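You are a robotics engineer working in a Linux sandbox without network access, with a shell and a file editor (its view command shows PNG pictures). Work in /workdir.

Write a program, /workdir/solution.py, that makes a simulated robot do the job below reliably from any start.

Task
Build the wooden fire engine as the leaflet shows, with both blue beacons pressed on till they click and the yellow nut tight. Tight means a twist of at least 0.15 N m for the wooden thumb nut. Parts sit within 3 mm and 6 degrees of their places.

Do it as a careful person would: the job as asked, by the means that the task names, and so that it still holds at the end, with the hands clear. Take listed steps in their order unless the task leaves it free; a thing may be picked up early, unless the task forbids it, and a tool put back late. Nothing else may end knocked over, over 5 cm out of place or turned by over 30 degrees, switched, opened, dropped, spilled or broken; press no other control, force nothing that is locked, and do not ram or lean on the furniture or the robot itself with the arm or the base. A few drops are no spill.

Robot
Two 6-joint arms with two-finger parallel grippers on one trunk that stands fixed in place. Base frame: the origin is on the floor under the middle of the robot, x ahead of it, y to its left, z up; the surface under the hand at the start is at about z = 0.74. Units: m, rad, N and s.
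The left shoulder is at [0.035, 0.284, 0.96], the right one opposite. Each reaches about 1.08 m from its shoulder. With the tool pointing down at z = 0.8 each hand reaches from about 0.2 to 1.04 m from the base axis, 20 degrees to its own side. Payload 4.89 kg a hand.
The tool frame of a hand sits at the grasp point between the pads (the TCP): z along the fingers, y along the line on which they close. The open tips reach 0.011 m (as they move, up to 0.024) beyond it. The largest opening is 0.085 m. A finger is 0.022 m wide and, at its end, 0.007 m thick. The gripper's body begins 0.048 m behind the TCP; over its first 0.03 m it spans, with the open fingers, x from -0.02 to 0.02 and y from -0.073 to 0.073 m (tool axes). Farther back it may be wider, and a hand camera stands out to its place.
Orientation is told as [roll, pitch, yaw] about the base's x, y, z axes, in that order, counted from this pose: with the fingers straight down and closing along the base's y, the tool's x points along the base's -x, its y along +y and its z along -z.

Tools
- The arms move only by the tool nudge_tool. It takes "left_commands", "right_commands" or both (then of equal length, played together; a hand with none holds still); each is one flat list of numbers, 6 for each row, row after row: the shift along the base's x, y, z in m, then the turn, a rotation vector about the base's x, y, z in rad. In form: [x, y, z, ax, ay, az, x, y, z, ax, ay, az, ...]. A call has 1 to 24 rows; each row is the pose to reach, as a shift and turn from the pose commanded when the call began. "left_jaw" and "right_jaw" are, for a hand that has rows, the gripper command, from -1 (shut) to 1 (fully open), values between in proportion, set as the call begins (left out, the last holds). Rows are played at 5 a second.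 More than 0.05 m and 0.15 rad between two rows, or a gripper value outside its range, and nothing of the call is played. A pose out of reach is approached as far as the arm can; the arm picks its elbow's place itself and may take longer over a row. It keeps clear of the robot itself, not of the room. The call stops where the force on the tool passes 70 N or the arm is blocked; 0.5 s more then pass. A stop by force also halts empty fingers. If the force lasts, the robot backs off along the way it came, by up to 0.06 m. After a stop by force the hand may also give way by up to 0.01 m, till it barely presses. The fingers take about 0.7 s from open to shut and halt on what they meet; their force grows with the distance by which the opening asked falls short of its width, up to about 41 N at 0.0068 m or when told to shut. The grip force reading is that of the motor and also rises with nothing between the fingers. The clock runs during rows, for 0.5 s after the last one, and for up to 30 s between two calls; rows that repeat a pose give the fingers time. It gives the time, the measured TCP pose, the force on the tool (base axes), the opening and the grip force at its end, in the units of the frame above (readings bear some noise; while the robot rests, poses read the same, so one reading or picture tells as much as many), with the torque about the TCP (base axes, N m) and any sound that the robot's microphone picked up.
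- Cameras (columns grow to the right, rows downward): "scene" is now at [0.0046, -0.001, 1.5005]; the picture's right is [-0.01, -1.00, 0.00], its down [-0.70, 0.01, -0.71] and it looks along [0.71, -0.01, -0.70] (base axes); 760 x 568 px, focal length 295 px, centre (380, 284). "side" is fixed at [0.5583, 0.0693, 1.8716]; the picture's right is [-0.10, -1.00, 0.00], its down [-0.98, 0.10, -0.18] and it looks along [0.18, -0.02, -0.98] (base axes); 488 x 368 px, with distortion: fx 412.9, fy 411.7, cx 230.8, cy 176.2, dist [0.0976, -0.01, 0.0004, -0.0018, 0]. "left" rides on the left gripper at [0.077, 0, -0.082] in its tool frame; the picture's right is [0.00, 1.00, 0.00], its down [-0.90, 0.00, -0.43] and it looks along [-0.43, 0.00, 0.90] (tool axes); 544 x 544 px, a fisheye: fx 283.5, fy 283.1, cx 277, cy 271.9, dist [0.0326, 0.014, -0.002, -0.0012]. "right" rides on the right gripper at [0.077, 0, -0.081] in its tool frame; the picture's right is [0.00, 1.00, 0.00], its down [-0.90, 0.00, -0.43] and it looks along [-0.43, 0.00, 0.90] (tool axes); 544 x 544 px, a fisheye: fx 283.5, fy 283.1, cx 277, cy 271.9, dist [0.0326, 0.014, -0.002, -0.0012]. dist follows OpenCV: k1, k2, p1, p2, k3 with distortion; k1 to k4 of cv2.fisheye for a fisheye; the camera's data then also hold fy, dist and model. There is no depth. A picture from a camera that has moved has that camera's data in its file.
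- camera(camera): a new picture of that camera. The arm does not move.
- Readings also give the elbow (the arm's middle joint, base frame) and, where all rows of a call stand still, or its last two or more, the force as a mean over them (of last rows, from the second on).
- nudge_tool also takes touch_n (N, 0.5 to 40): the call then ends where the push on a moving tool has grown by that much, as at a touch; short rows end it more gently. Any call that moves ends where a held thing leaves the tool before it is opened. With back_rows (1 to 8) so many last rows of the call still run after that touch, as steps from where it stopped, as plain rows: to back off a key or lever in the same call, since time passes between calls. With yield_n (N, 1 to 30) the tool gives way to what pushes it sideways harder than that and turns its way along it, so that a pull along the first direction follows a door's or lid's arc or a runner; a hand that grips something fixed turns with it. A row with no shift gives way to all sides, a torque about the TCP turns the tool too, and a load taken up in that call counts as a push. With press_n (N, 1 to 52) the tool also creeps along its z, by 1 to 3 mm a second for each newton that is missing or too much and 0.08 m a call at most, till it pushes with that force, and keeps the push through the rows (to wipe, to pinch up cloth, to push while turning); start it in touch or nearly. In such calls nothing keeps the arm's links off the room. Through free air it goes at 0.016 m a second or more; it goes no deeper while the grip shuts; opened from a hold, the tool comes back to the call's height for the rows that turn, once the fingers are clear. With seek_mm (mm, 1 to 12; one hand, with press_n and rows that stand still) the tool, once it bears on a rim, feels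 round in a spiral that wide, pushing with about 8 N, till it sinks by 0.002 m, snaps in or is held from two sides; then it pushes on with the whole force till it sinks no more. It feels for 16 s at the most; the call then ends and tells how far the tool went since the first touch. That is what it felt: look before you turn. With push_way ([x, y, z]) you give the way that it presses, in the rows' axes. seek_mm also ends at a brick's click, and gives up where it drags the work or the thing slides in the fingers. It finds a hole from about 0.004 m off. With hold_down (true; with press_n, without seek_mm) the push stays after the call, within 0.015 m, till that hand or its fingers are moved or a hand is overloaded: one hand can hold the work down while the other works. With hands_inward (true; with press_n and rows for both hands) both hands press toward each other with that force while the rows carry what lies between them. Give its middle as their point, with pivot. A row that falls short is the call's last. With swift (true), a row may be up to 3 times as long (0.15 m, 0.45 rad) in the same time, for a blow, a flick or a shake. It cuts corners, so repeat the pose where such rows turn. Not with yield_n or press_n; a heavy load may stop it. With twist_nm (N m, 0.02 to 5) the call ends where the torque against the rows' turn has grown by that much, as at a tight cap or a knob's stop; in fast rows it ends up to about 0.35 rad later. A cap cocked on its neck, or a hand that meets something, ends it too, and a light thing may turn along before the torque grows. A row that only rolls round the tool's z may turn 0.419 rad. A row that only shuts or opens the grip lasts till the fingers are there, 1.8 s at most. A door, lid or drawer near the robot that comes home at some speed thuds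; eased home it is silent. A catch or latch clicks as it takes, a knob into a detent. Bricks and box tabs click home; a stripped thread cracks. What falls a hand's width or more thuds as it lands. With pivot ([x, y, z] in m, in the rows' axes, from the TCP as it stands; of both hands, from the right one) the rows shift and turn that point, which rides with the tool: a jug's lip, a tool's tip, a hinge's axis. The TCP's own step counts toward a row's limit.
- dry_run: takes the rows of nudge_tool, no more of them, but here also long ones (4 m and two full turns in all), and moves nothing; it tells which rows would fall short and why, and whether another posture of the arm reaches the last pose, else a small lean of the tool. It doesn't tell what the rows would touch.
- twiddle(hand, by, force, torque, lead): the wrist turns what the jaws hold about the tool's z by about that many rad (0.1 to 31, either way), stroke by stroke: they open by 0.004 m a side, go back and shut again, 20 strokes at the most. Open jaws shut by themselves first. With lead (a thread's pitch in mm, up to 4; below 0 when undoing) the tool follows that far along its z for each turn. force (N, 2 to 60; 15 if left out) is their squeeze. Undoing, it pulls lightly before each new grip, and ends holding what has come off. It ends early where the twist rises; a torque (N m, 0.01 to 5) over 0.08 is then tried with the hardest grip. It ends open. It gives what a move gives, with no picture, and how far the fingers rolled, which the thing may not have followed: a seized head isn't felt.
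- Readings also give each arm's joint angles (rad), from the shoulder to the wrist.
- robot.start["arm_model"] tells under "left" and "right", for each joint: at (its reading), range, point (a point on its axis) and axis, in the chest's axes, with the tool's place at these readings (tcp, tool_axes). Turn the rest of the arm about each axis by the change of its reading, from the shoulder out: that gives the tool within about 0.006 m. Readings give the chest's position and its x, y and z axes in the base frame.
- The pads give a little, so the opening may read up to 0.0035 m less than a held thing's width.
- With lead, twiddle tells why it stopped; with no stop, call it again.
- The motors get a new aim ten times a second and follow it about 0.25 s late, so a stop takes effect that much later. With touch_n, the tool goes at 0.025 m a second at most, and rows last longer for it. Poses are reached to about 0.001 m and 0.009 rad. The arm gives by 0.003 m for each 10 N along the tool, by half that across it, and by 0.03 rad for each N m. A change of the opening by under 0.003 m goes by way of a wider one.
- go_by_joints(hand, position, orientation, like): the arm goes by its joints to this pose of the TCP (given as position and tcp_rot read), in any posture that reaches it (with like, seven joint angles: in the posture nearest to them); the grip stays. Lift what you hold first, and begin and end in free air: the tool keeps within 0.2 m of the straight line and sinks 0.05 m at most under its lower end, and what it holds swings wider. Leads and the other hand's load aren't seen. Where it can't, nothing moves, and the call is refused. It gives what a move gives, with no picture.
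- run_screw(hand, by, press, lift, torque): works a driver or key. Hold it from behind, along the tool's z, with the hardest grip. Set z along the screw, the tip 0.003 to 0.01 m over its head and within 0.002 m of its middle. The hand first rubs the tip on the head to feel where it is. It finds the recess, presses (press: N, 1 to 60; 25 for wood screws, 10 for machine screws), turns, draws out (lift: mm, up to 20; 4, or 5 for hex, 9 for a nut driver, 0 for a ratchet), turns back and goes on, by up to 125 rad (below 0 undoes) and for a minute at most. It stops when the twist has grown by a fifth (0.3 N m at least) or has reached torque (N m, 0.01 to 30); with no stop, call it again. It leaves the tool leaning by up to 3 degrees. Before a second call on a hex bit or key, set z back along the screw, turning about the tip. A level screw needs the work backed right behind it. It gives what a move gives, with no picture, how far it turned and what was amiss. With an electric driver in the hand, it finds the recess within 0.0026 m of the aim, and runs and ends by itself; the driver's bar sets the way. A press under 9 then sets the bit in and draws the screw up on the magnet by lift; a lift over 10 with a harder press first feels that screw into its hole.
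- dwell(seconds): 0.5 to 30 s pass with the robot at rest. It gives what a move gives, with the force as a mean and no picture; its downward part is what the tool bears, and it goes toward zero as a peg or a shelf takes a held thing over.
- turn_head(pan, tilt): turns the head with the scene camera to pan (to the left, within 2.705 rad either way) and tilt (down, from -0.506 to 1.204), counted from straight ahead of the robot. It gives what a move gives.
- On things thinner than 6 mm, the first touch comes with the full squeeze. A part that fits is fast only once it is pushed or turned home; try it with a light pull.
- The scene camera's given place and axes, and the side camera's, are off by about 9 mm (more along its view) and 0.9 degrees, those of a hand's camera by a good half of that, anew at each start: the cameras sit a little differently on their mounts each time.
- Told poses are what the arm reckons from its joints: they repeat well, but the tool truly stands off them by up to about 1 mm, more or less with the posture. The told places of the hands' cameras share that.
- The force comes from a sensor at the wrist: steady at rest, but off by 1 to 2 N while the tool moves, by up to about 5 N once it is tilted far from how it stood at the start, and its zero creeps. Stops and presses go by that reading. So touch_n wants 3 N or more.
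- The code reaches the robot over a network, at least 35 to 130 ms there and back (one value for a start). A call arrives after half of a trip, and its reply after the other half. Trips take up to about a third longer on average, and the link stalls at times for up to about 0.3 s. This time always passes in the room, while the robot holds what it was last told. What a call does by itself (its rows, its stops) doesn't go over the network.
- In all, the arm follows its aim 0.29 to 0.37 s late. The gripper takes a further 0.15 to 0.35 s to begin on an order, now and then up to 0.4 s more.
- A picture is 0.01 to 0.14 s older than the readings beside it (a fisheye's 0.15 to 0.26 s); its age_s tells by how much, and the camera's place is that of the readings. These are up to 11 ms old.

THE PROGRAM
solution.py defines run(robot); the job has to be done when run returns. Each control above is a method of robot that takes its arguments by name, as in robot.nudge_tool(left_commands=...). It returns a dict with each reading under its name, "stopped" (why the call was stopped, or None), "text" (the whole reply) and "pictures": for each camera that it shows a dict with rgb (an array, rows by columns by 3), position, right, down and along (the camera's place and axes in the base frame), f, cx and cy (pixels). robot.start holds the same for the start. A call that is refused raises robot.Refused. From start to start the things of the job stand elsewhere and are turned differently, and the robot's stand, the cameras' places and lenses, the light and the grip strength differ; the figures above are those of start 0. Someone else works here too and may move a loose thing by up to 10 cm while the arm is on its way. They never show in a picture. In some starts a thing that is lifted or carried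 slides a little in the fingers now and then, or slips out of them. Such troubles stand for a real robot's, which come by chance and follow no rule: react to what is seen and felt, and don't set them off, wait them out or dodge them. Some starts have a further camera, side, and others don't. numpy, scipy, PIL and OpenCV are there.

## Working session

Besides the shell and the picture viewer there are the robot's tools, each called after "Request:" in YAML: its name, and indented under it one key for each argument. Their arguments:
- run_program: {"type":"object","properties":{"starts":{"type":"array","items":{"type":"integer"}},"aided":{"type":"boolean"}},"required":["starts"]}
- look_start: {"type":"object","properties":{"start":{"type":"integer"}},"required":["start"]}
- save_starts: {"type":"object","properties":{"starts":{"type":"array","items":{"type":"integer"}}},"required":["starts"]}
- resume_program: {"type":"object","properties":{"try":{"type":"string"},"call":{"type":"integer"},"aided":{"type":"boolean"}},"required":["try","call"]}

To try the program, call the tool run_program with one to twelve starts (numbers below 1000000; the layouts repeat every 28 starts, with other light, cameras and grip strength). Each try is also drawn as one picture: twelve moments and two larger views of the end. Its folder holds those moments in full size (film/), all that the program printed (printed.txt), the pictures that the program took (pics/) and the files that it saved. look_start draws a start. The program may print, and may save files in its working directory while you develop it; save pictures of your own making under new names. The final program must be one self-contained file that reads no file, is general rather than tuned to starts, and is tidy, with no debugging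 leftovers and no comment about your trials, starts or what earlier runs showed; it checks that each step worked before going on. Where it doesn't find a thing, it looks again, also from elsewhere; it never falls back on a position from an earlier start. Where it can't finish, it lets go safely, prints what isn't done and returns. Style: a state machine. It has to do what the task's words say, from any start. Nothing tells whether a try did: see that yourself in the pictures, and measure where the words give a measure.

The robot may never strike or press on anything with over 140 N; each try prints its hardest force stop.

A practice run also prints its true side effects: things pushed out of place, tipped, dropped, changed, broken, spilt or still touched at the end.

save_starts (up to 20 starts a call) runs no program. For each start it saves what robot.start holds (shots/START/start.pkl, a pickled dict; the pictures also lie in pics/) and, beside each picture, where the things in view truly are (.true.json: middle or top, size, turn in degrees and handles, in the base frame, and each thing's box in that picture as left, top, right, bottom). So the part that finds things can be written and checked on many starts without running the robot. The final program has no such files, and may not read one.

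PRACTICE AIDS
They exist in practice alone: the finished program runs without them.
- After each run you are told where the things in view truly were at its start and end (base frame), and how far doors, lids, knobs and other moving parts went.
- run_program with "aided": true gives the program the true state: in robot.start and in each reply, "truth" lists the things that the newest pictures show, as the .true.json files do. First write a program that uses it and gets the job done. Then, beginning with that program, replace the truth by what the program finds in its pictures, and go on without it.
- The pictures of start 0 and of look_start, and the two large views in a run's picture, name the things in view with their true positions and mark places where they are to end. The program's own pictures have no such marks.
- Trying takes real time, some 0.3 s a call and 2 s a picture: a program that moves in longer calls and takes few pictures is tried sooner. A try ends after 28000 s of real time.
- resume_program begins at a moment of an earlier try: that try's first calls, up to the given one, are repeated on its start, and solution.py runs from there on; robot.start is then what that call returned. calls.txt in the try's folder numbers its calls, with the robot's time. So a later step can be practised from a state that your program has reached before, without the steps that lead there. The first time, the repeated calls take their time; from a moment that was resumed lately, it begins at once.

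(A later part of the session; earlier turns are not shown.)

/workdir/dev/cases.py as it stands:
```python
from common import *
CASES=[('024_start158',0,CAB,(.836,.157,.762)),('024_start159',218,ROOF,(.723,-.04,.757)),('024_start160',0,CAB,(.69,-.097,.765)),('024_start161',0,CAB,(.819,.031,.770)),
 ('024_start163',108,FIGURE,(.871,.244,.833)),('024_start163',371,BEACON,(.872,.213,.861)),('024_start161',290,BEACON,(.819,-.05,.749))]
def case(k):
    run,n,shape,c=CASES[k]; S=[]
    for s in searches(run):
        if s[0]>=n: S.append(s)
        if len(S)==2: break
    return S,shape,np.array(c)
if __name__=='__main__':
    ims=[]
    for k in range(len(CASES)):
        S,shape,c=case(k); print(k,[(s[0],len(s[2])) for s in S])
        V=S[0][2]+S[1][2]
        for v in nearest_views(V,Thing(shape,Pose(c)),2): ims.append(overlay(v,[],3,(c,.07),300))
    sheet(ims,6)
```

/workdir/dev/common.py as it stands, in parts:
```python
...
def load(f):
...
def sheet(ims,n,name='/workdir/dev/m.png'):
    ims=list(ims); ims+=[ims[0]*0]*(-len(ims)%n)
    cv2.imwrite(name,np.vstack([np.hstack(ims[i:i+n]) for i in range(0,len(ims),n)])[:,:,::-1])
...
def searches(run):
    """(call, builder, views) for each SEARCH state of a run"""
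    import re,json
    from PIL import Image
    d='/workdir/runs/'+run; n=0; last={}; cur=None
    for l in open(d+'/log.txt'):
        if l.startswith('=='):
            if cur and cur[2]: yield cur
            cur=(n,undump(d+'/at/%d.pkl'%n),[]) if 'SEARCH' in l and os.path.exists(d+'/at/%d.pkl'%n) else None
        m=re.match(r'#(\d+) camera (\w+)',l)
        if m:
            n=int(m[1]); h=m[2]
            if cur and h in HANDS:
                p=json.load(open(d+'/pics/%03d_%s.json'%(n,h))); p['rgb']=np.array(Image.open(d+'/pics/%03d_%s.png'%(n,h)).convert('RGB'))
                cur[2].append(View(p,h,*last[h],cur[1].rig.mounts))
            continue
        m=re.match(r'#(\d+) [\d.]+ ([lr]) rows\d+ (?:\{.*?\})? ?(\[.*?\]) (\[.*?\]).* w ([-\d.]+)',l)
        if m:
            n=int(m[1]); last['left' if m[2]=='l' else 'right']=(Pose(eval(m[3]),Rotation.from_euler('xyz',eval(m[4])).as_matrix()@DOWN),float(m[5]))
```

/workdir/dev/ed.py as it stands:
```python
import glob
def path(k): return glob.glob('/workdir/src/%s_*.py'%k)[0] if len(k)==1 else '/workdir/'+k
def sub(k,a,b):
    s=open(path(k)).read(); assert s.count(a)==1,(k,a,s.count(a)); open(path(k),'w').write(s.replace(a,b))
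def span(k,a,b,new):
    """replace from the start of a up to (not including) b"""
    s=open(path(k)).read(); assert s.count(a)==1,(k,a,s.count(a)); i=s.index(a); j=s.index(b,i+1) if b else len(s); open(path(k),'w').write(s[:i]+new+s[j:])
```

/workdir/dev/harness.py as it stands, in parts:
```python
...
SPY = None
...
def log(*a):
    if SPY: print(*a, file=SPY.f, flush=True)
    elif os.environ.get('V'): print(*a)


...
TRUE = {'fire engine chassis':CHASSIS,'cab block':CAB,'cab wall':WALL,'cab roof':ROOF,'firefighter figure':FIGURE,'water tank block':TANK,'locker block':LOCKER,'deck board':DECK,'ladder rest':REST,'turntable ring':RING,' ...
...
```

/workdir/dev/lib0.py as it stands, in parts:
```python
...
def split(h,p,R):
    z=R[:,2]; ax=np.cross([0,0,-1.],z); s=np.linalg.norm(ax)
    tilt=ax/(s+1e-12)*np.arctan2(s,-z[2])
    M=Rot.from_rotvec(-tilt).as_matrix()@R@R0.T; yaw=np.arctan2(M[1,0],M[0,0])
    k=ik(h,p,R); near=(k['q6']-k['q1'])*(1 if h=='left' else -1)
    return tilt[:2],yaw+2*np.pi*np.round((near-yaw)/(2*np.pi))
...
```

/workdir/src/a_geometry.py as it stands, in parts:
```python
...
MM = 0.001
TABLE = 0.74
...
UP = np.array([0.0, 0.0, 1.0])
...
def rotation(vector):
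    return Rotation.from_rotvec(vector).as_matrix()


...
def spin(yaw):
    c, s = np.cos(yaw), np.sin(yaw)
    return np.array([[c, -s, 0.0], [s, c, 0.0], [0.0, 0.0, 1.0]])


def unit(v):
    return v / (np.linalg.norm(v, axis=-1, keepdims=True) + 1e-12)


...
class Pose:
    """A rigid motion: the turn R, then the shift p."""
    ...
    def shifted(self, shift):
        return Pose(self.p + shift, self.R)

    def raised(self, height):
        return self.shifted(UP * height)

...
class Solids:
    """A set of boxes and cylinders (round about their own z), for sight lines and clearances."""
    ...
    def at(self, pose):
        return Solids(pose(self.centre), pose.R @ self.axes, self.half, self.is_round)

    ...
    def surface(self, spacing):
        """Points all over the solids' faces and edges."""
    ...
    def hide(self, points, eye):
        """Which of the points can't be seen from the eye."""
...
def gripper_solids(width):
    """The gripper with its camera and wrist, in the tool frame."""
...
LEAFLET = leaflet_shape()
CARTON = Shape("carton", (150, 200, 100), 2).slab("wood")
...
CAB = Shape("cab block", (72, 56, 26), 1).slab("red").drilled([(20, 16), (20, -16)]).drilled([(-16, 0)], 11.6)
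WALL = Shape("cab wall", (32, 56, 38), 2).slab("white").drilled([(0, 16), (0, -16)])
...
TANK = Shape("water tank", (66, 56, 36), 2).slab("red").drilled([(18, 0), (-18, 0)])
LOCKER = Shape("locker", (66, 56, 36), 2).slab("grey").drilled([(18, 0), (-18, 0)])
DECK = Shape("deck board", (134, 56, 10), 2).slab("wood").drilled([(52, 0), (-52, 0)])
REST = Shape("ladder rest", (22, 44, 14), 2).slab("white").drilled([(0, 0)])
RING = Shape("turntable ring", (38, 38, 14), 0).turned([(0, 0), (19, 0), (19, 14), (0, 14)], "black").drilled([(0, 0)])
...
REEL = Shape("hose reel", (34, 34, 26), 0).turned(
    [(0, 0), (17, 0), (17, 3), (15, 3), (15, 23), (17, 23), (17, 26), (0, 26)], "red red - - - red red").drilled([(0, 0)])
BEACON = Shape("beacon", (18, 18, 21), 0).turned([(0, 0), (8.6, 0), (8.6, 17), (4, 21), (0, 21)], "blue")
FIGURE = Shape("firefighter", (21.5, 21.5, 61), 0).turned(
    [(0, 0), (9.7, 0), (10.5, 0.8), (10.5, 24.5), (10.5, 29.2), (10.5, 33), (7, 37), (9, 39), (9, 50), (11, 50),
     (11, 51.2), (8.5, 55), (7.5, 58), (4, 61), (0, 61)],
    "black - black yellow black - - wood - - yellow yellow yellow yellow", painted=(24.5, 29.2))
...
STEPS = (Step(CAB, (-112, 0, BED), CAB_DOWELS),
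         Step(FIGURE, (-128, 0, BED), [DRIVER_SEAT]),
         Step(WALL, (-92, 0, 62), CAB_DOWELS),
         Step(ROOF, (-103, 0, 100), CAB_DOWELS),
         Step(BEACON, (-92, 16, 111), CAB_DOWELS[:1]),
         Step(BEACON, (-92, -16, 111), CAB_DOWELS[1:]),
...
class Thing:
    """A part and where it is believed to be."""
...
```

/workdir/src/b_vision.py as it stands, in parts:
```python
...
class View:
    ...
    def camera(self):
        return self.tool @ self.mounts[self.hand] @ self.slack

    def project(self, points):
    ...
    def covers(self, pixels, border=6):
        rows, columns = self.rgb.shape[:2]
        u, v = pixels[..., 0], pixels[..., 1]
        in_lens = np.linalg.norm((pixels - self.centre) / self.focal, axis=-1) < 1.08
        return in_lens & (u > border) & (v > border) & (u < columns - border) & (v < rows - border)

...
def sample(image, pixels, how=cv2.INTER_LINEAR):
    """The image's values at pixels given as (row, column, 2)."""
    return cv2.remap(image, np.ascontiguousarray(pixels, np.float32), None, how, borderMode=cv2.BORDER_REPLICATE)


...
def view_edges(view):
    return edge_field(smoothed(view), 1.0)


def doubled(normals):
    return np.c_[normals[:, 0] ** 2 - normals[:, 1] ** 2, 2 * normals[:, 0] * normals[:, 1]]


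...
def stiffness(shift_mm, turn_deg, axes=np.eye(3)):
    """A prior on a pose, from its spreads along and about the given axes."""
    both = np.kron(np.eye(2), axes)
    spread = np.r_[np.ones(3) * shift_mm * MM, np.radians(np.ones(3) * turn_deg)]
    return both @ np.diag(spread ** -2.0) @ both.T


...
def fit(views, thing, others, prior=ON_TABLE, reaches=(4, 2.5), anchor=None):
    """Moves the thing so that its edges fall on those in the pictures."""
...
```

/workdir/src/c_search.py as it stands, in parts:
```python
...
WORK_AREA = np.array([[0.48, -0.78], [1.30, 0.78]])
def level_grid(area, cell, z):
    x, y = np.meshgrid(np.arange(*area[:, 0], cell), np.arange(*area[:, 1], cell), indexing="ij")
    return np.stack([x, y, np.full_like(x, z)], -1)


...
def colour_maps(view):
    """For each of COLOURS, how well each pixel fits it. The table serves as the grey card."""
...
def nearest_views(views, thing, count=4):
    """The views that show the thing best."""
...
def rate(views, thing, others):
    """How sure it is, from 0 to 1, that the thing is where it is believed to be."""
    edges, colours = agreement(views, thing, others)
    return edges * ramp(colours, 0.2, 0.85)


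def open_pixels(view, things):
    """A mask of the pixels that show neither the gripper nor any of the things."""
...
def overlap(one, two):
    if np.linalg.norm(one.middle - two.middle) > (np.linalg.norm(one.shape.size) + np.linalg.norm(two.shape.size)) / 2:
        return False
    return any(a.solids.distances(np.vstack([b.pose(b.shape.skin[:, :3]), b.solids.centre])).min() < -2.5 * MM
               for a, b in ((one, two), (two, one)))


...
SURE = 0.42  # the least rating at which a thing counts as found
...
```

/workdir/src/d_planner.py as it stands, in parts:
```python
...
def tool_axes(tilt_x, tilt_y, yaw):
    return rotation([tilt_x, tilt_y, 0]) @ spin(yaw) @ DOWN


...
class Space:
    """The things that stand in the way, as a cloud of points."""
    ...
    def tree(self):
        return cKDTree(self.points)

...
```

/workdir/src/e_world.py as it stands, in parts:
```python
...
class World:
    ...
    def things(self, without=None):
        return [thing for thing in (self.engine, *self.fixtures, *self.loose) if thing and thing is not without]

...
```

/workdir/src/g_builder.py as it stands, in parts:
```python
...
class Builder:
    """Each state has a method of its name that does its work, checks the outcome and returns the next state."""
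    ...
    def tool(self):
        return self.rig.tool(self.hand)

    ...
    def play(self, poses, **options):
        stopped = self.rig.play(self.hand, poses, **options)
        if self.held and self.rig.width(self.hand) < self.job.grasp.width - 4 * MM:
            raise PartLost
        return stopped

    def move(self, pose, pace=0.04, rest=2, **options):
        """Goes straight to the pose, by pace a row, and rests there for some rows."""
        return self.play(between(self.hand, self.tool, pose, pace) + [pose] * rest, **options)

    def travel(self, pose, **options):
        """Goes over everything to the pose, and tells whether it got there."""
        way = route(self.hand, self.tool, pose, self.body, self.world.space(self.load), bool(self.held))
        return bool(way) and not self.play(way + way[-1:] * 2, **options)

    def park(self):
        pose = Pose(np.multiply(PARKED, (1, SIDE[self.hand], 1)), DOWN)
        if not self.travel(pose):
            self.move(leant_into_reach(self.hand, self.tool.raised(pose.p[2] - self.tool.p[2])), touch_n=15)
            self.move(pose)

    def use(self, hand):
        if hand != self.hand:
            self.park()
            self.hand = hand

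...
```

View /workdir/dev/m.png

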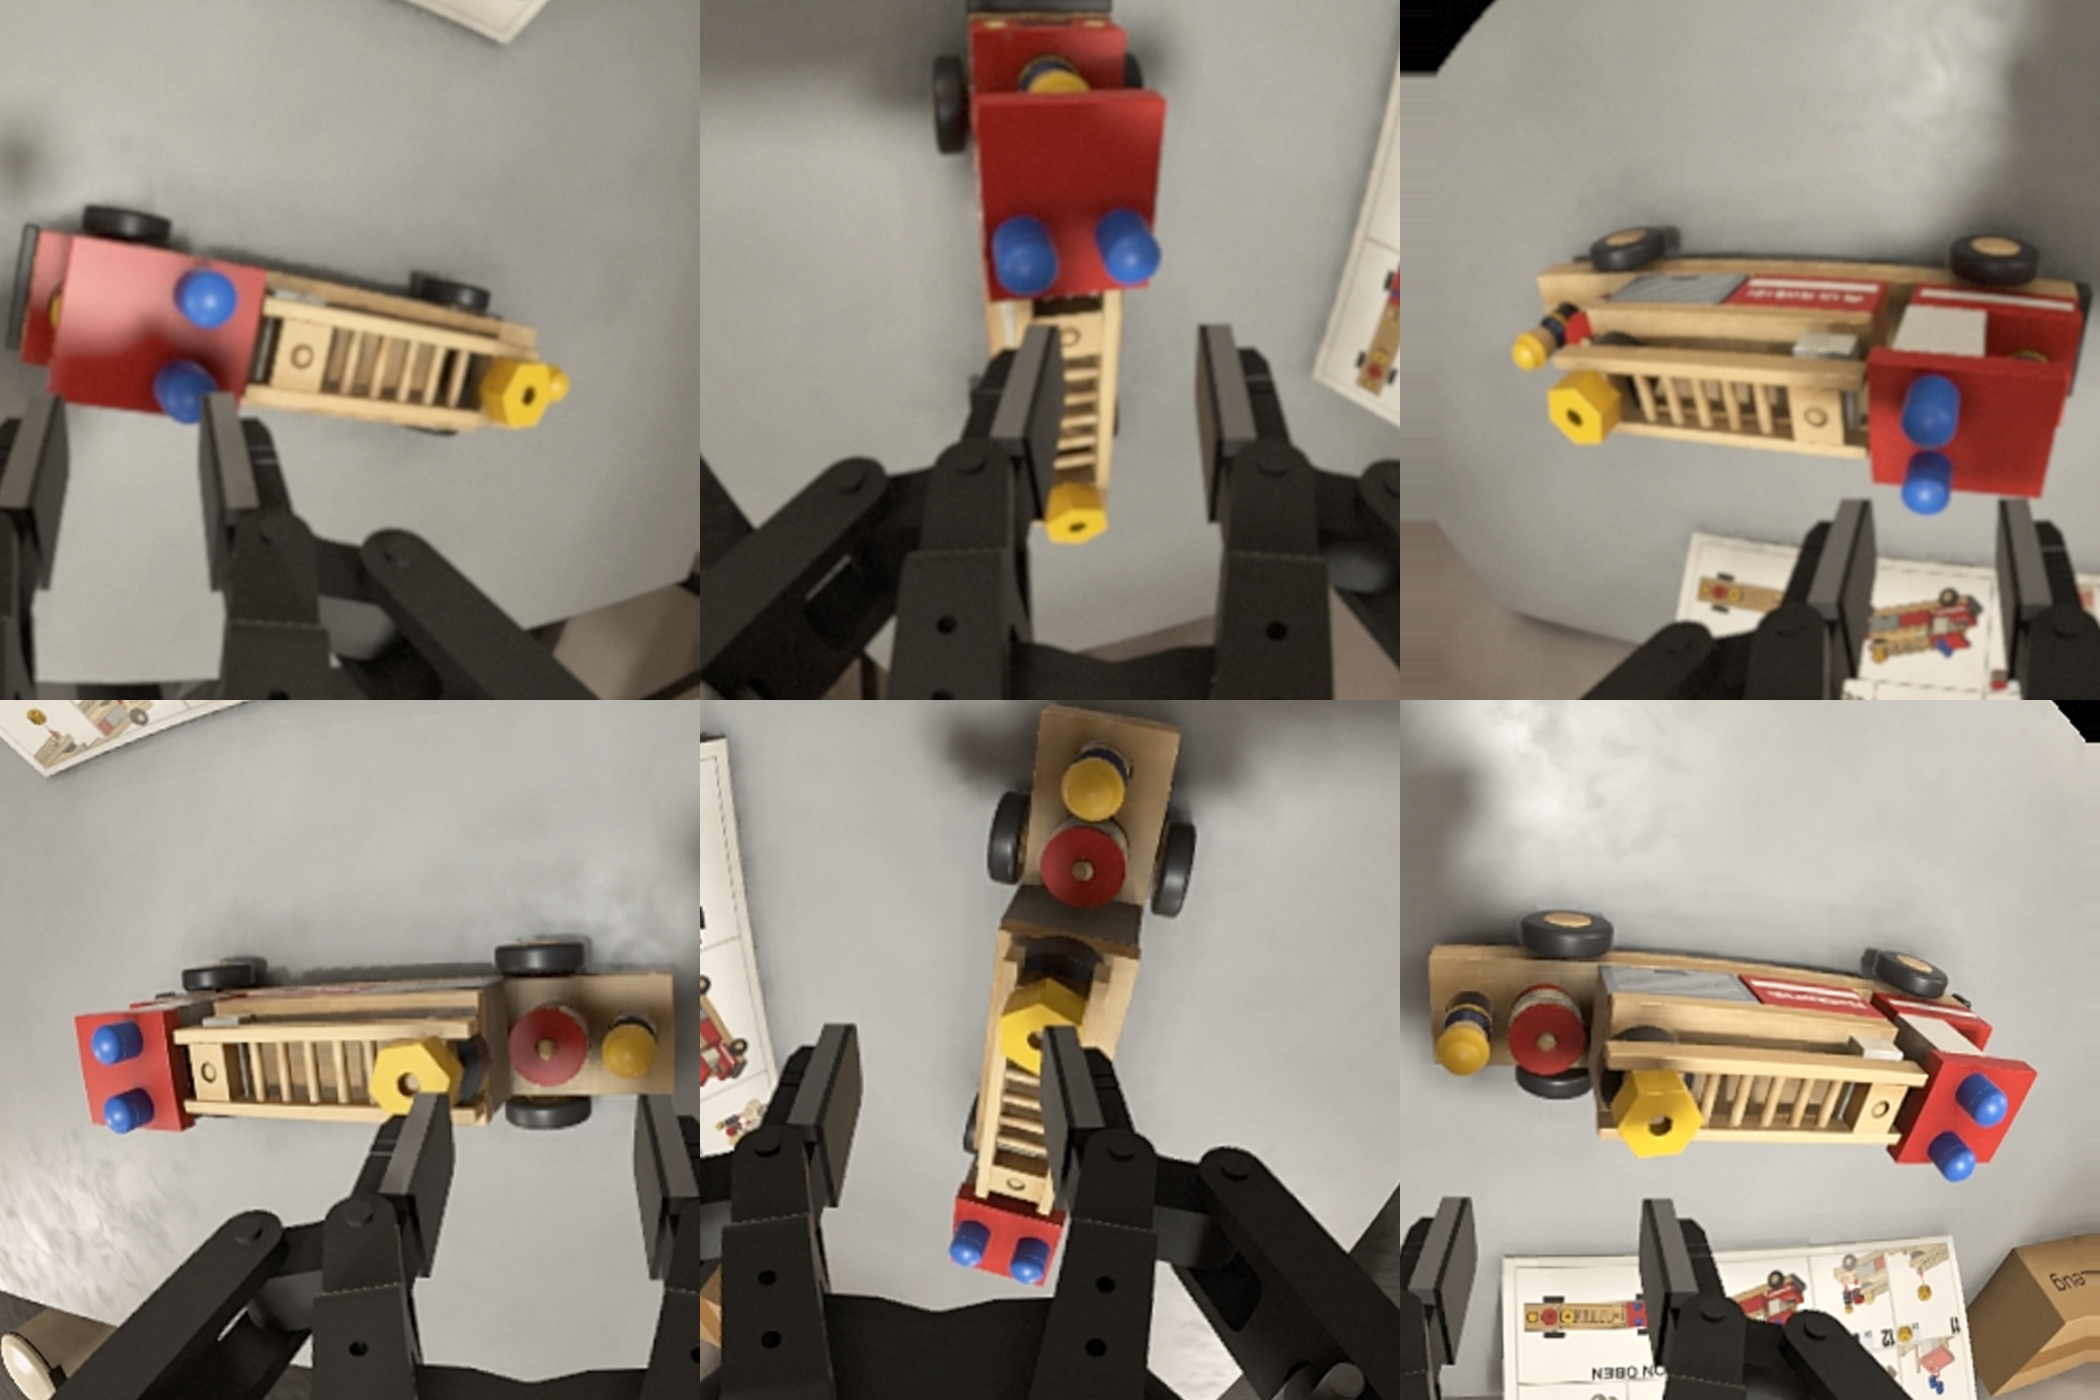

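```bash
cd /workdir; ls runs/024_start158/pics/*.png | xargs -n1 basename | tr '\n' ' ' | cut -c1-900; echo; grep -c camera runs/024_start158/log.txt; ls runs/024_start158/pics/*.png | wc -l; grep camera runs/024_start158/log.txt | head -30 | tr '\n' ' '; cat dev/show.py;  grep -c camera runs/024_start163/log.txt; ls runs/024_start163/pics/*.png | wc -l
```

```text
000_left.png 000_right.png 000_scene.png 000_side.png 004_left.png 006_left.png 009_left.png 011_left.png 014_left.png 016_left.png 019_left.png 024_right.png 027_right.png 029_right.png 032_right.png 034_right.png 037_right.png 039_right.png 042_right.png 044_right.png 047_right.png 052_left.png 055_left.png 058_left.png 061_left.png 071_scene.png 078_left.png 080_left.png 083_left.png 085_left.png 088_left.png 090_left.png 092_left.png 095_left.png 097_left.png 099_left.png 102_left.png 106_right.png 109_right.png 111_right.png 113_right.png 116_right.png 118_right.png 120_right.png 121_right.png 128_left.png 130_left.png 132_left.png 135_left.png 140_left.png 142_left.png 144_left.png 146_left.png 149_left.png 151_left.png 153_left.png 155_left.png 157_left.png 160_left.png 162_left.png 166_right.png 168_right.png 171_right.png 173_right.png 175_right.png 177_right.png 179_right.png 1

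115
119
#3 camera left #5 camera left #7 camera left #9 camera left #11 camera left #13 camera left #15 camera left #19 camera right #21 camera right #23 camera right #25 camera right #27 camera right #29 camera right #31 camera right #33 camera right #35 camera right #37 camera right #41 camera left #43 camera left #45 camera left #47 camera left #55 camera scene #60 camera left #62 camera left #64 camera left #66 camera left #68 camera left #70 camera left #72 camera left #74 camera left import sys,cv2,numpy as np,glob,re
d=glob.glob('/workdir/runs/'+sys.argv[1])[0]; ims=[]
calls=re.findall(r'#(\d+) camera',open(d+'/log.txt').read())
files=sorted((f for f in glob.glob(d+'/pics/*.png') if '/000_' not in f),key=lambda f:int(f.split('/')[-1].split('_')[0]))
F=dict(zip(calls,files[-len(calls):]))
crop=len(sys.argv)>3
for n in sys.argv[2].split(','):
    im=cv2.imread(F[n])
    if crop: im=cv2.resize(im[170:490,115:435],(544,544),interpolation=cv2.INTER_CUBIC)
    cv2.putText(im,n,(5,25),0,0.9,(0,255,0),2); ims.append(im)
k=min(3,len(ims)); ims+=[ims[0]*0]*(-len(ims)%k)
cv2.imwrite('/workdir/dev/m.png',np.vstack([np.hstack(ims[i:i+k]) for i in range(0,len(ims),k)]))
197
201
```

```bash
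cd /workdir/dev && python - <<'EOF'
from ed import *
sub('dev/common.py',"""    for l in open(d+'/log.txt'):
        if l.startswith('=='):""","""    calls=re.findall(r'#(\\d+) camera',open(d+'/log.txt').read())
    files=sorted((f for f in glob.glob(d+'/pics/*.png') if '/000_' not in f),key=lambda f:int(f.split('/')[-1].split('_')[0]))
    F=dict(zip(map(int,calls),files[-len(calls):]))
    for l in open(d+'/log.txt'):
        if l.startswith('=='):""")
sub('dev/common.py',"p=json.load(open(d+'/pics/%03d_%s.json'%(n,h))); p['rgb']=np.array(Image.open(d+'/pics/%03d_%s.png'%(n,h)).convert('RGB'))","p=json.load(open(F[n][:-3]+'json')); p['rgb']=np.array(Image.open(F[n]).convert('RGB'))")
EOF
export OMP_NUM_THREADS=1; python cases.py
```

```text
0 [(56, 4), (66, 14)]
1 [(219, 4), (229, 14)]
2 [(66, 4), (76, 14)]
3 [(58, 4), (68, 14)]
4 [(119, 4), (177, 4)]
5 [(381, 4), (390, 14)]
6 [(302, 4), (342, 4)]
```

View /workdir/dev/m.png

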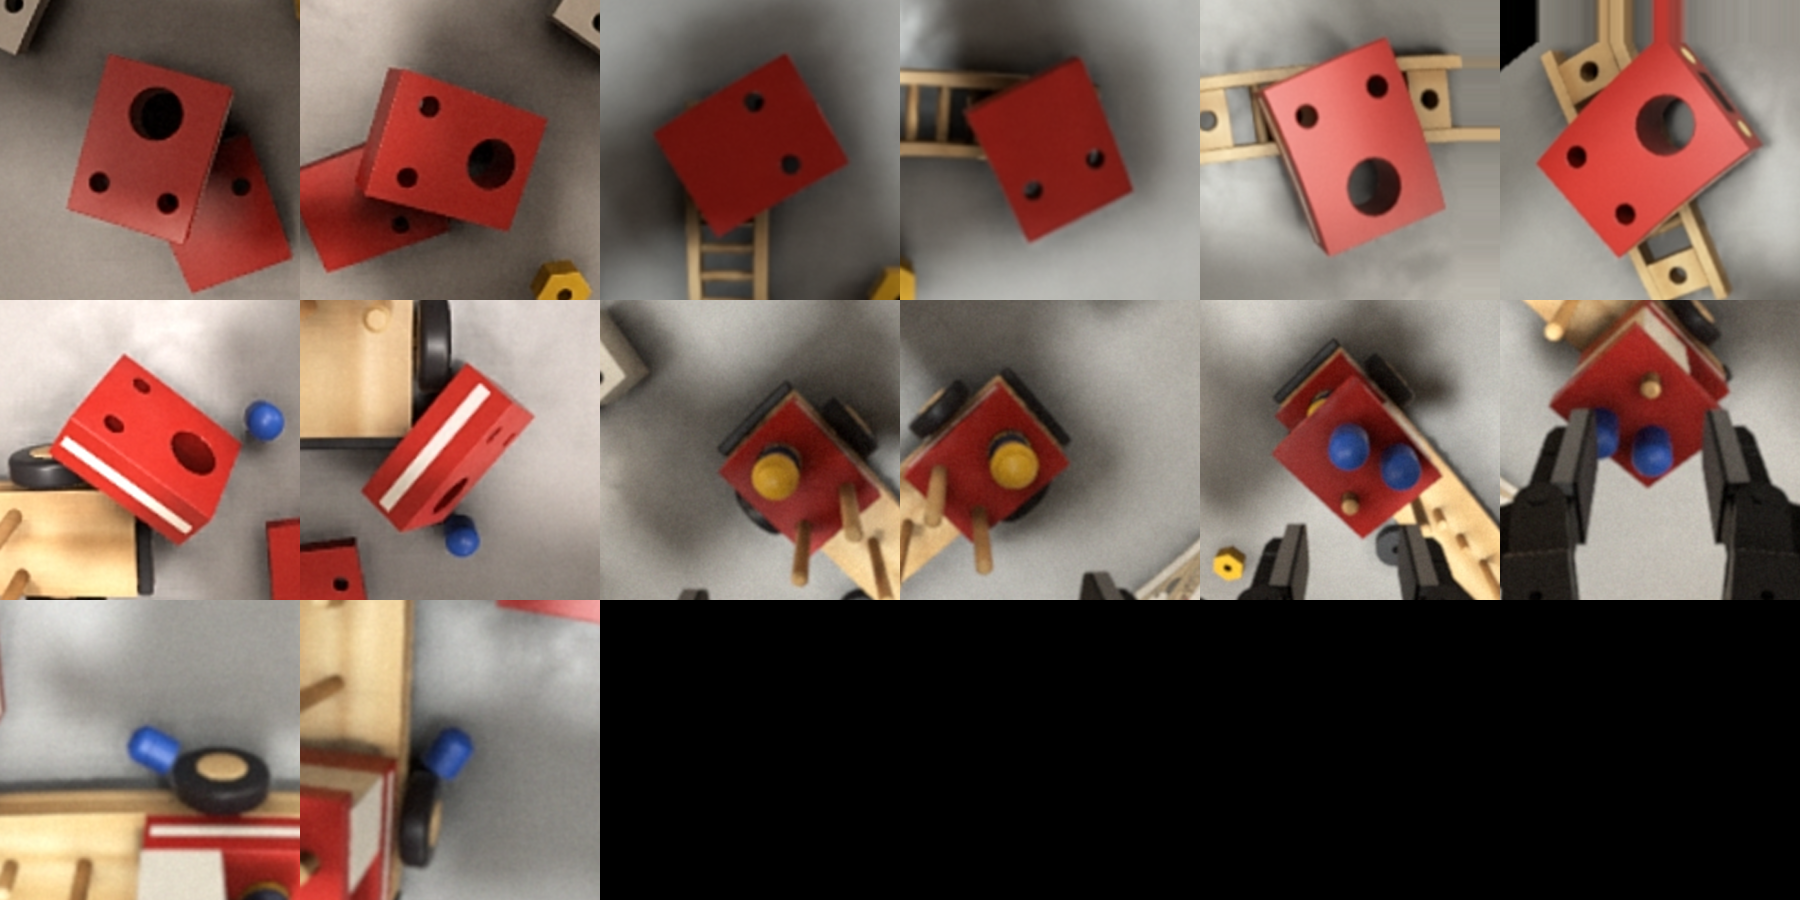

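```bash
cd /workdir && ls runs/024_start161/at | sort -n | tail -22 | tr '\n' ' '; grep -n "== CHOOSE step 6" -B2 runs/024_start161/log.txt | head -4 | cut -c1-150; cat > dev/x.py <<'EOF'

def experiment(self):
    w = self.world
    def true_of(t):
        T = SPY.camera(camera='scene')['truth']
        x = min([x for x in T if TRUE.get(x['name']) is t.shape], key=lambda x: np.linalg.norm(x['centre'] - t.middle), default=None)
        return x and (np.round(np.array(x['centre']) * 1000), x['yaw'], x['tilt'])
    for shape, cant, lean, extra in ((BEACON, 0, 0.35, 0), (REST, 0, 0, 0), (REST, 0, 0.6, 0), (RING, 0.4, 0, 0), (REEL, 0, .3, 0), (LOCKER, 0, .3, 0), (DECK, 0, .3, 0)):
        t = [t for t in w.loose if t.shape is shape][0]
        self.use('left' if t.pose.p[1] > -0.1 else 'right')
        R = tool_axes(cant, -lean, 0)
        low = gripper_solids(0).at(Pose(R=R)).surface(0.002); low = low[low[:, 2] < low[:, 2].min() + 0.0005].mean(0)
        pose = Pose(t.middle + UP * t.height / 2 - low, R)
        self.travel(pose.raised(0.03), width=0)
        a = (t.middle * 1000).round()
        self.move(pose.raised(-0.004), 0.0015, 0, touch_n=3)
        self.play([self.tool] * 3)
        z = self.tool.p[2] - pose.p[2]
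        self.move(self.tool.shifted([-0.015, 0, 0]), 0.002, 3)
        self.move(self.tool.shifted([-0.015, 0, 0]), 0.002, 3)
        self.move(self.tool.raised(0.03), 0.005)
        self.park()
        b = true_of(t)
        print(shape.name, cant, lean, 'z %.1f' % (z * 1000), a, b, SPY.n)
        if b: t.pose = t.pose.shifted((b[0] / 1000 - t.middle) * (1, 1, 0))
Builder.run = experiment
EOF
```

```text
278.pkl 282.pkl 286.pkl 290.pkl 291.pkl 302.pkl 312.pkl 317.pkl 321.pkl 322.pkl 327.pkl 338.pkl 341.pkl 342.pkl 351.pkl 360.pkl 369.pkl 378.pkl 387.pkl 396.pkl 405.pkl 414.pkl 614-  track engine after 4 steps [0.89 0.84] [ 0.01  0.44 -0.12 -0.09 -0.09 -1.2 ]
615-  on seat beacon [-0.13 -0.03  0.21 -0.54 -0.49  0.01] [0.75 0.97]
616:== CHOOSE step 6 cpu 77
--
```

```bash
cd /workdir && ./mk 024_start161 342 dev/x.py; head -3 runs/024_start161/calls.txt | cut -c1-200; sed -n 342,343p runs/024_start161/calls.txt | cut -c1-100
```

```text
1 2.5 s nudge_tool
2 6.4 s nudge_tool
3 6.5 s camera
342 808.0 s camera
343 818.6 s nudge_tool
```

Request:
resume_program:
  try: "024_start161"
  call: 342
  aided: true

```text
start 161: the program ran to its end; ended at 974 s after 59 calls; force stops 1, the hardest at 81 N; side effects: none; picture: runs/025_start161/film.png
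truly, at the start (base frame, m): fire engine chassis middle [0.865, -0.119, 0.808], turned -90.0 degrees; cab block middle [0.646, 0.163, 0.753], turned 33.0 degrees; cab wall middle [0.927, 0.303, 0.759], turned -140.0 degrees; cab roof middle [0.889, 0.128, 0.745], turned -82.0 degrees; firefighter figure middle [0.857, 0.225, 0.77], turned 145.0 degrees; firefighter figure middle [0.886, -0.527, 0.77], turned 8.0 degrees; water tank block middle [0.766, -0.143, 0.758], turned 177.0 degrees; locker block middle [0.647, -0.324, 0.758], turned -97.0 degrees; deck board middle [0.674, -0.513, 0.745], turned 56.0 degrees; ladder rest middle [0.765, 0.23, 0.747], turned -22.0 degrees; turntable ring middle [0.853, -0.38, 0.747], turned -24.0 degrees; toy ladder middle [0.642, -0.049, 0.746], turned -102.0 degrees; hose reel middle [0.722, -0.245, 0.753], turned 114.0 degrees; blue beacon middle [0.928, 0.036, 0.75], turned 145.0 degrees; blue beacon middle [0.809, 0.086, 0.75], turned -163.0 degrees; wooden thumb nut middle [0.958, -0.165, 0.748], turned 77.0 degrees
truly, at the end (base frame, m): fire engine chassis middle [0.866, -0.127, 0.808], turned -90.0 degrees; cab block middle [0.866, -0.019, 0.789], turned -90.0 degrees; cab wall middle [0.866, -0.04, 0.821], turned 91.0 degrees; cab roof middle [0.867, -0.029, 0.845], turned -89.0 degrees; firefighter figure middle [0.866, -0.004, 0.806], turned 144.0 degrees; firefighter figure middle [0.886, -0.527, 0.77], turned 8.0 degrees; water tank block middle [0.766, -0.143, 0.758], turned 177.0 degrees; locker block middle [0.647, -0.324, 0.758], turned -97.0 degrees; deck board middle [0.674, -0.513, 0.745], turned 56.0 degrees; ladder rest middle [0.752, 0.23, 0.747], turned -22.0 degrees; turntable ring middle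 [0.848, -0.381, 0.747], turned -24.0 degrees; toy ladder middle [0.642, -0.049, 0.746], turned -102.0 degrees; hose reel middle [0.719, -0.246, 0.753], turned 114.0 degrees; blue beacon middle [0.882, -0.04, 0.862], turned 160.0 degrees; blue beacon middle [0.817, -0.051, 0.749], turned -38.0 degrees; wooden thumb nut middle [0.958, -0.165, 0.748], turned 77.0 degrees
beacon 0 0.35 z 84.1 [819. -49. 749.] (array([817., -51., 749.]), -38.0, 99) 351
ladder rest 0 0 z -1.0 [764. 231. 747.] (array([758., 230., 747.]), -22.0, 0) 359
ladder rest 0 0.6 z -1.0 [758. 230. 747.] (array([752., 230., 747.]), -22.0, 0) 367
turntable ring 0.4 0 z -1.9 [ 853. -380.  747.] (array([ 848., -381.,  747.]), -24.0, 0) 376
hose reel 0 0.3 z -0.5 [ 721. -245.  753.] (array([ 719., -246.,  753.]), 114.0, 0) 384
locker 0 0.3 z -0.6 [ 647. -323.  758.] (array([ 647., -324.,  758.]), -97.0, 0) 392
deck board 0 0.3 z -0.5 [ 673. -513.  745.] (array([ 674., -513.,  745.]), 56.0, 0) 400
VERDICT mm,tilt,yaw [429.2   0.   87. ] unseen 0 cpu 2
```

```bash
cd /workdir && grep -A3 "touch_n" runs/025_start161/log.txt | sed -E 's/stopped in.*//' | cut -c1-150 | tail -30
```

```text
--
#353 843.5 l rows23 {'touch_n': 3} [0.7644, 0.2307, 0.7775] [-0.002, 0.002, -0.002] F [-1.1, -0.4, 1.3] T [0.04, -0.11, 0.02] w 0.0 26.0 
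#354 844.7 l rows3  [0.7645, 0.2308, 0.7775] [-0.002, 0.002, 0.0] M [-0.75, -0.7, 1.06] T [0.09, -0.1, 0.02] w 0.0 26.3  {'stops so far': '1, the hard
#355 847.6 l rows11  [0.7493, 0.2308, 0.7777] [-0.002, 0.002, -0.002] M [-0.51, 0.02, 0.86] T [0.0, -0.08, 0.01] w 0.0 26.4  {'stops so far': '1, the 
#356 850.5 l rows11  [0.7342, 0.2306, 0.7776] [-0.002, 0.002, -0.002] M [-0.78, -0.25, 0.67] T [-0.03, -0.13, -0.01] w 0.0 25.7  {'stops so far': '1, 
--
#361 867.4 l rows23 {'touch_n': 3} [0.7529, 0.2296, 0.7795] [0.003, -0.599, -0.007] F [-1.4, 0.0, 1.5] T [-0.03, -0.04, 0.01] w 0.0 25.7 
#362 868.7 l rows3  [0.7529, 0.2296, 0.7795] [0.003, -0.599, -0.007] M [-1.65, 0.08, 1.47] T [-0.09, -0.02, -0.01] w 0.0 25.4  {'stops so far': '1, th
#363 871.5 l rows11  [0.738, 0.2295, 0.7797] [0.003, -0.599, -0.007] M [-0.59, -0.5, 0.9] T [0.03, 0.13, 0.05] w 0.0 25.6  {'stops so far': '1, the ha
#364 874.4 l rows11  [0.7229, 0.2297, 0.7797] [0.003, -0.599, -0.007] M [-1.13, -0.84, 0.75] T [0.09, -0.04, 0.12] w 0.0 25.3  {'stops so far': '1, th
--
#370 893.9 r rows23 {'touch_n': 3} [0.8536, -0.3832, 0.7775] [0.4, -0.002, 0.005] F [-0.2, 1.5, 2.6] T [-0.26, -0.02, -0.03] w 0.0 26.0 
#371 895.1 r rows3  [0.8536, -0.3832, 0.7775] [0.4, -0.002, 0.005] M [0.01, 1.35, 2.15] T [-0.26, -0.01, -0.02] w 0.0 26.0  {'stops so far': '1, the h
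#372 898.0 r rows11  [0.8378, -0.3832, 0.7777] [0.4, -0.002, 0.005] M [0.01, 1.56, 1.67] T [-0.23, -0.01, -0.02] w 0.0 26.3  {'stops so far': '1, the 
#373 900.9 r rows11  [0.8231, -0.3833, 0.7778] [0.4, -0.002, 0.005] M [0.11, 1.41, 1.54] T [-0.2, 0.02, -0.03] w 0.0 25.3  {'stops so far': '1, the ha
--
#378 917.0 r rows23 {'touch_n': 3} [0.724, -0.245, 0.792] [0.002, -0.304, 0.007] F [0.6, 0.0, 1.9] T [-0.02, 0.12, -0.04] w 0.0 25.8 
#379 918.3 r rows3  [0.7241, -0.245, 0.792] [0.002, -0.304, 0.007] M [0.73, 0.28, 1.5] T [-0.04, 0.1, -0.05] w 0.0 25.8  {'stops so far': '1, the hard
#380 921.2 r rows11  [0.7093, -0.2452, 0.7925] [-0.007, -0.304, 0.009] M [1.7, -0.21, 3.02] T [-0.06, 0.18, -0.07] w 0.0 21.8  {'stops so far': '1, th
#381 924.0 r rows11  [0.6944, -0.2452, 0.7924] [-0.007, -0.302, 0.009] M [1.12, 0.38, 0.55] T [-0.03, 0.11, -0.07] w 0.0 26.1  {'stops so far': '1, th
--
#386 939.2 r rows23 {'touch_n': 3} [0.6506, -0.324, 0.8019] [0.0, -0.3, 0.0] F [0.9, 0.5, 1.7] T [-0.05, 0.11, -0.05] w 0.0 22.1 
#387 940.5 r rows3  [0.6506, -0.324, 0.8019] [0.0, -0.3, 0.0] M [0.8, 0.42, 1.4] T [-0.05, 0.09, -0.05] w 0.0 26.1  {'stops so far': '1, the hardest a
#388 943.3 r rows11  [0.6349, -0.3236, 0.8025] [0.0, -0.3, 0.0] M [1.1, 0.28, 0.79] T [-0.04, 0.12, -0.07] w 0.0 26.1  {'stops so far': '1, the hardes
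#389 946.2 r rows11  [0.6207, -0.3236, 0.8022] [0.0, -0.3, 0.0] M [1.41, 0.27, 0.93] T [-0.04, 0.17, -0.05] w 0.0 25.5  {'stops so far': '1, the harde
--
#394 961.3 r rows23 {'touch_n': 3} [0.6772, -0.5131, 0.7761] [-0.005, -0.298, 0.003] F [0.7, 0.4, 1.5] T [-0.04, 0.11, -0.04] w 0.0 25.6 
#395 962.5 r rows3  [0.6772, -0.5131, 0.7761] [-0.007, -0.299, 0.004] M [0.76, 0.09, 1.27] T [-0.04, 0.13, -0.04] w 0.0 26.2  {'stops so far': '1, the
#396 965.4 r rows11  [0.6624, -0.5135, 0.7761] [-0.007, -0.299, 0.004] M [1.26, 0.07, 0.78] T [0.02, 0.14, -0.05] w 0.0 26.4  {'stops so far': '1, the
#397 968.2 r rows11  [0.6472, -0.5133, 0.7765] [-0.007, -0.299, 0.004] M [1.41, 0.32, 0.78] T [-0.02, 0.15, -0.04] w 0.0 26.1  {'stops so far': '1, th
```

```bash
cd /workdir && cat >> src/c_search.py <<'EOF'


def window_means(image, pixels, radii):
    """The image's means over squares round the pixels."""
    table = cv2.integral(image.astype(np.float32), sdepth=cv2.CV_64F)
    (u0, v0), (u1, v1) = (np.clip(pixels + s * radii[:, None] + (s > 0), 0, image.shape[::-1]).astype(int).T
                          for s in (-1, 1))
    return (table[v1, u1] - table[v0, u1] - table[v1, u0] + table[v0, u0]) / np.maximum((u1 - u0) * (v1 - v0), 1)


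def strange_edges(view, known):
    """The view's edge field without the edges of the gripper and of the known things."""
    mask = open_pixels(view, [thing for thing in known if thing.shape in (LEAFLET, CARTON)])
    for thing in known:
        for pixel in view.trace(thing, view.blockers([t for t in known if t is not thing])).pixels:
            cv2.circle(mask, pixel.round().astype(int).tolist(), 3, 0, -1)
    return view_edges(view) * mask[..., None]


def suspects(fields, shape, known, area, count):
    """The points round which most views show both strange edges and the shape's colours."""
    radius = np.linalg.norm(shape.size) / 2
    points = np.vstack([level_grid(area, 0.008, TABLE + z).reshape(-1, 3) for z in np.arange(0.008, 0.16, 0.008)])
    room = Space(known).tree.query(points, distance_upper_bound=radius + 0.01)[0]
    points = points[np.isfinite(room) | (points[:, 2] < TABLE + radius)]
    paints = np.bincount(shape.skin[:, 6].astype(int)) / len(shape.skin)
    score, total = np.zeros(len(points)), np.full(len(points), 0.3)
    for view, field in fields.items():
        pixels, distance = view.project(points), np.linalg.norm(points - view.camera.p, axis=1)
        shown = view.covers(pixels) & (distance < 0.45)
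        for blockers in (view.fingers, *(thing.solids for thing in known)):
            shown[shown] = ~blockers.hide(points[shown], view.camera.p)
        pixels, scale = pixels[shown], view.focal[0] / distance[shown]
        edges = window_means(np.linalg.norm(field, axis=2) > 0.4, pixels, scale * radius) * scale * radius
        colour = sum(np.minimum(window_means(colour_maps(view)[k], pixels, scale * np.median(shape.size) / 2) / 255, share)
                     for k, share in enumerate(paints) if share)
        score[shown] += scale ** 2 * np.log(1 + 20 * colour * np.tanh(edges / 4))
        total[shown] += scale ** 2
    score /= total
    for _ in range(count):
        point = points[score.argmax()]
        log("  suspect", point * 1000, "%.2f" % score.max())  # DEV
        yield point
        score[np.abs(points - point).max(1) < max(0.02, 0.6 * radius)] = 0


def attitudes(shape):
    """Turns of the shape, one of which is close to any way in which it may lie."""
    step = min(0.02 / np.linalg.norm(shape.size), 0.4)

    def circle(share):
        return np.linspace(0, 2 * np.pi, int(2 * np.pi * share / step) + 1, endpoint=False)

    most = np.pi if shape in (BEACON, FIGURE) else np.pi / 2
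    rolls = circle(1 / shape.turns) / shape.turns if shape.turns else [0]
    return [spin(yaw) @ rotation([0, tilt, 0]) @ spin(roll) for tilt in np.linspace(0, most, int(most / step) + 2)
            for yaw in circle(np.sin(tilt)) for roll in rolls]


def poses_near(point, fields, shape, count):
    """The poses with their middles near the point whose outlines fall best on the edge fields."""
    span = np.arange(-16, 17, 4) * MM
    shifts = np.array(list(itertools.product(span, span, 1.5 * span)))
    reach, turns = 14, attitudes(shape)
    poses = [Pose(point - R @ UP * shape.size[2] / 2, R) for R in turns]
    scores = np.zeros((len(poses), len(shifts)), np.float32)
    for view, field in fields.items():
        coarse = np.pad(cv2.GaussianBlur(field, (0, 0), 2)[::2, ::2], ((reach, reach), (reach, reach), (0, 0)))
        windows = np.lib.stride_tricks.sliding_window_view(coarse, (2 * reach + 1,) * 2, (0, 1))
        u, v = np.clip((view.project(point + shifts) - view.project(point)) / 2, -reach, reach).round().astype(int).T
        for score, pose in zip(scores, poses):
            trace = view.trace(Thing(shape, pose), Solids())
            some = slice(None, None, 1 + len(trace.points) // 80)
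            column, row = (trace.pixels[some] / 2).round().astype(int).T
            sums = np.tensordot(doubled(trace.normals[some]).astype(np.float32), windows[row, column], 2)
            score += sums[v + reach, u + reach] / (len(row) + 10)
    return [poses[k].shifted(shifts[scores[k].argmax()]) for k in np.argsort(-scores.max(1))[:count]]


ANYHOW = stiffness(4, 6)


def find_stray(views, shape, known, area):
    """A part that may lean on other things or lie on top of them, or None."""
    fields = {view: strange_edges(view, known) for view in views}
    for point in suspects(fields, shape, known, area, 5):
        near = nearest_views(views, Thing(shape, Pose(point)))
        trials = [Thing(shape, pose) for pose in poses_near(point, {view: fields[view] for view in near}, shape, 16)]
        for thing in trials:
            fit(near, thing, known, ANYHOW, (8, 6, 4, 2.5))
        log("  rates", np.round([rate(near, thing, known) for thing in trials], 2))  # DEV
        rating, thing = max(((rate(near, thing, known), thing) for thing in trials), key=lambda trial: trial[0])
        if rating > SURE + 0.1 and not any(overlap(thing, other) for other in known):
            return thing
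    return None
EOF
cd dev && cat > stray.py <<'EOF'
from cases import *
os.environ['V']='1'
for k in map(int,sys.argv[1:]):
    S,shape,c=case(k)
    b=S[0][1]; known=b.world.things()
    for n,b2,V in S[:1+(len(S[1][2])>6)]:
        area=WORK_AREA if len(V)>6 else b.doubts[-1][:2]+[[-.22],[.22]]
        t0=time.time(); print('case',k,shape.name,c*1000,len(V))
        t=find_stray(V,shape,known,area)
        print('  =>',t and ((t.middle-c)*1000,round(np.degrees(t.pose.tilt))),'%.0fs'%(time.time()-t0),flush=True)
EOF
export OMP_NUM_THREADS=1; (timeout 560 python stray.py 0 1 4 > a.txt 2>&1 &  timeout 560 python stray.py 2 3 5 6 > b.txt 2>&1; wait); cat a.txt b.txt
```

```text
case 0 cab block [836. 157. 762.] 4
  suspect [843.1 153.3 756. ] 3.02
  rates [0.92 0.92 0.92 0.92 0.92 0.92 0.92 0.92 0.92 0.92 0.64 0.64 0.92 0.64 0.92 0.9 ]
  => (array([ 0.22,  0.32, -0.28]), 11) 18s
case 0 cab block [836. 157. 762.] 14
  suspect [840. 148. 748.] 3.00
  rates [0.92 0.92 0.92 0.92 0.92 0.92 0.92 0.92 0.92 0.92 0.92 0.92 0.92 0.92 0.92 0.92]
  => (array([ 0.26,  0.27, -0.37]), 12) 22s
case 1 cab roof [723. -40. 757.] 4
  suspect [720.3 -39.1 756. ] 2.97
  rates [0.89 0.89 0.89 0.89 0.89 0.89 0.69 0.89 0.89 0.89 0.89 0.69 0.89 0.69 0.69 0.69]
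  => (array([-1.49,  0.59, -0.67]), 1) 13s
case 1 cab roof [723. -40. 757.] 14
  suspect [720. -36. 756.] 2.94
  rates [0.88 0.88 0.87 0.88 0.66 0.66 0.88 0.88 0.88 0.88 0.67 0.68 0.87 0.66 0.66 0.88]
  => (array([-0.94,  0.82, -0.11]), 0) 17s
case 4 firefighter [871. 244. 833.] 4
  suspect [871.18 320.69 756.  ] 2.86
  rates [0.45 0.46 0.43 0.41 0.39 0.1  0.   0.38 0.48 0.18 0.15 0.   0.68 0.67 0.26 0.41]
  => (array([ -0.68,  84.18, -85.95]), 98) 3s
case 2 cab block [690. -97. 765.] 4
  suspect [ 684.57 -103.86  748.  ] 2.97
  rates [0.4  0.36 0.46 0.88 0.88 0.88 0.44 0.38 0.37 0.36 0.42 0.38 0.88 0.21 0.88 0.37]
  => (array([-0.57, -1.14, -0.49]), 0) 18s
case 2 cab block [690. -97. 765.] 14
  suspect [ 688. -108.  756.] 2.88
  rates [0.85 0.85 0.85 0.85 0.84 0.4  0.85 0.84 0.84 0.22 0.85 0.84 0.2  0.13 0.12 0.85]
  => (array([-0.33, -0.51,  0.03]), 1) 21s
case 3 cab block [819.  31. 770.] 4
  suspect [884.4 125.  756. ] 2.91
  rates [0.27 0.26 0.   0.28 0.   0.31 0.14 0.16 0.12 0.11 0.   0.12 0.   0.   0.34 0.  ]
  suspect [836.4  29.  748. ] 2.86
  rates [0.91 0.91 0.71 0.71 0.41 0.42 0.91 0.39 0.91 0.43 0.91 0.35 0.91 0.42 0.91 0.71]
  => (array([-1.28,  0.59,  0.67]), 60) 34s
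case 3 cab block [819.  31. 770.] 14
  suspect [824.   4. 748.] 2.96
  rates [0.25 0.3  0.23 0.23 0.36 0.31 0.27 0.29 0.3  0.22 0.28 0.29 0.26 0.3  0.25 0.29]
  suspect [816.  36. 764.] 2.83
  rates [0.88 0.46 0.49 0.88 0.45 0.46 0.88 0.46 0.47 0.69 0.47 0.46 0.44 0.39 0.49 0.47]
  => (array([-1.34,  0.66,  0.79]), 60) 39s
case 5 beacon [872. 213. 861.] 4
  suspect [871.05 218.33 868.  ] 2.63
  rates [0.75 0.74 0.67 0.73 0.74 0.75 0.68 0.46 0.7  0.7  0.76 0.39 0.74 0.74 0.44 0.44]
  suspect [887.05 194.33 876.  ] 2.50
  rates [0.19 0.37 0.31 0.44 0.07 0.18 0.   0.22 0.73 0.08 0.05 0.   0.23 0.1  0.27 0.09]
  suspect [887.05 178.33 852.  ] 1.73
  rates [0.   0.   0.   0.   0.   0.   0.   0.22 0.   0.   0.   0.   0.   0.   0.01 0.  ]
  suspect [863.05 194.33 884.  ] 0.95
  rates [0.74 0.37 0.37 0.37 0.26 0.32 0.33 0.32 0.37 0.33 0.74 0.3  0.32 0.76 0.24 0.  ]
  => (array([0.41, 1.69, 1.14]), 6) 5s
case 5 beacon [872. 213. 861.] 14
  suspect [872. 212. 860.] 2.66
  rates [0.82 0.82 0.8  0.84 0.81 0.81 0.81 0.81 0.82 0.83 0.83 0.32 0.83 0.83 0.28 0.46]
  suspect [880. 188. 876.] 1.92
  rates [0.19 0.15 0.23 0.22 0.03 0.04 0.04 0.05 0.17 0.04 0.07 0.07 0.06 0.05 0.01 0.03]
  suspect [872. 212. 884.] 1.74
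  rates [0.82 0.82 0.8  0.81 0.82 0.82 0.84 0.81 0.81 0.83 0.32 0.83 0.29 0.83 0.46 0.28]
  suspect [872. 188. 852.] 1.30
  rates [0.22 0.24 0.19 0.11 0.   0.   0.   0.   0.   0.   0.   0.   0.   0.   0.   0.  ]
  suspect [856. 188. 884.] 0.69
  rates [0.   0.03 0.03 0.   0.02 0.03 0.   0.09 0.   0.   0.07 0.02 0.02 0.   0.06 0.01]
  => None 7s
case 6 beacon [819. -50. 749.] 4
  suspect [821.   -48.05 748.  ] 2.73
  rates [0.66 0.78 0.81 0.73 0.69 0.77 0.65 0.77 0.65 0.78 0.55 0.78 0.74 0.76 0.73 0.57]
  => (array([-0.17,  0.79, -0.94]), 73) 2s
```

```bash
cd /workdir/dev && cat > faces.py <<'EOF'
from common import *
rows=[]
for run in ('024_start159','024_start163'):
  n,b,V=[s for s in searches(run) if len(s[2])>6][0]
  things=b.world.things()+[Thing(s.shape,b.world.engine.pose@s.seat) for s in STEPS[:b.world.built]]
  for shape in (CAB,TANK,LOCKER,WALL):
    ts=[t for t in things if t.shape is shape]
    if not ts: continue
    t=ts[0]; ims=[]
    for q in range(4):
        R=spin(q*np.pi/2); h=shape.size[q%2]/2
        u,z=np.meshgrid(np.arange(-40,40,.2)*MM,np.arange(40,-4,-.2)*MM)
        P=t.pose(np.stack([h+0*u,u,z],-1)@R.T); c=P[110,200]; nrm=t.pose.R@R[:,0]
        v=max(V,key=lambda v:unit(v.camera.p-c)@nrm/np.linalg.norm(v.camera.p-c)*v.covers(v.project(c),20)*(~v.blockers([o for o in b.world.things() if o is not t],-.001).hide(c[None],v.camera.p)[0]))
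        ims.append(np.pad(sample(v.rgb,v.project(P),cv2.INTER_CUBIC),((2,2),(2,2),(0,0))))
    rows+=ims
sheet(rows,4)
EOF
export OMP_NUM_THREADS=1; python faces.py
```

```text
(no output)
```

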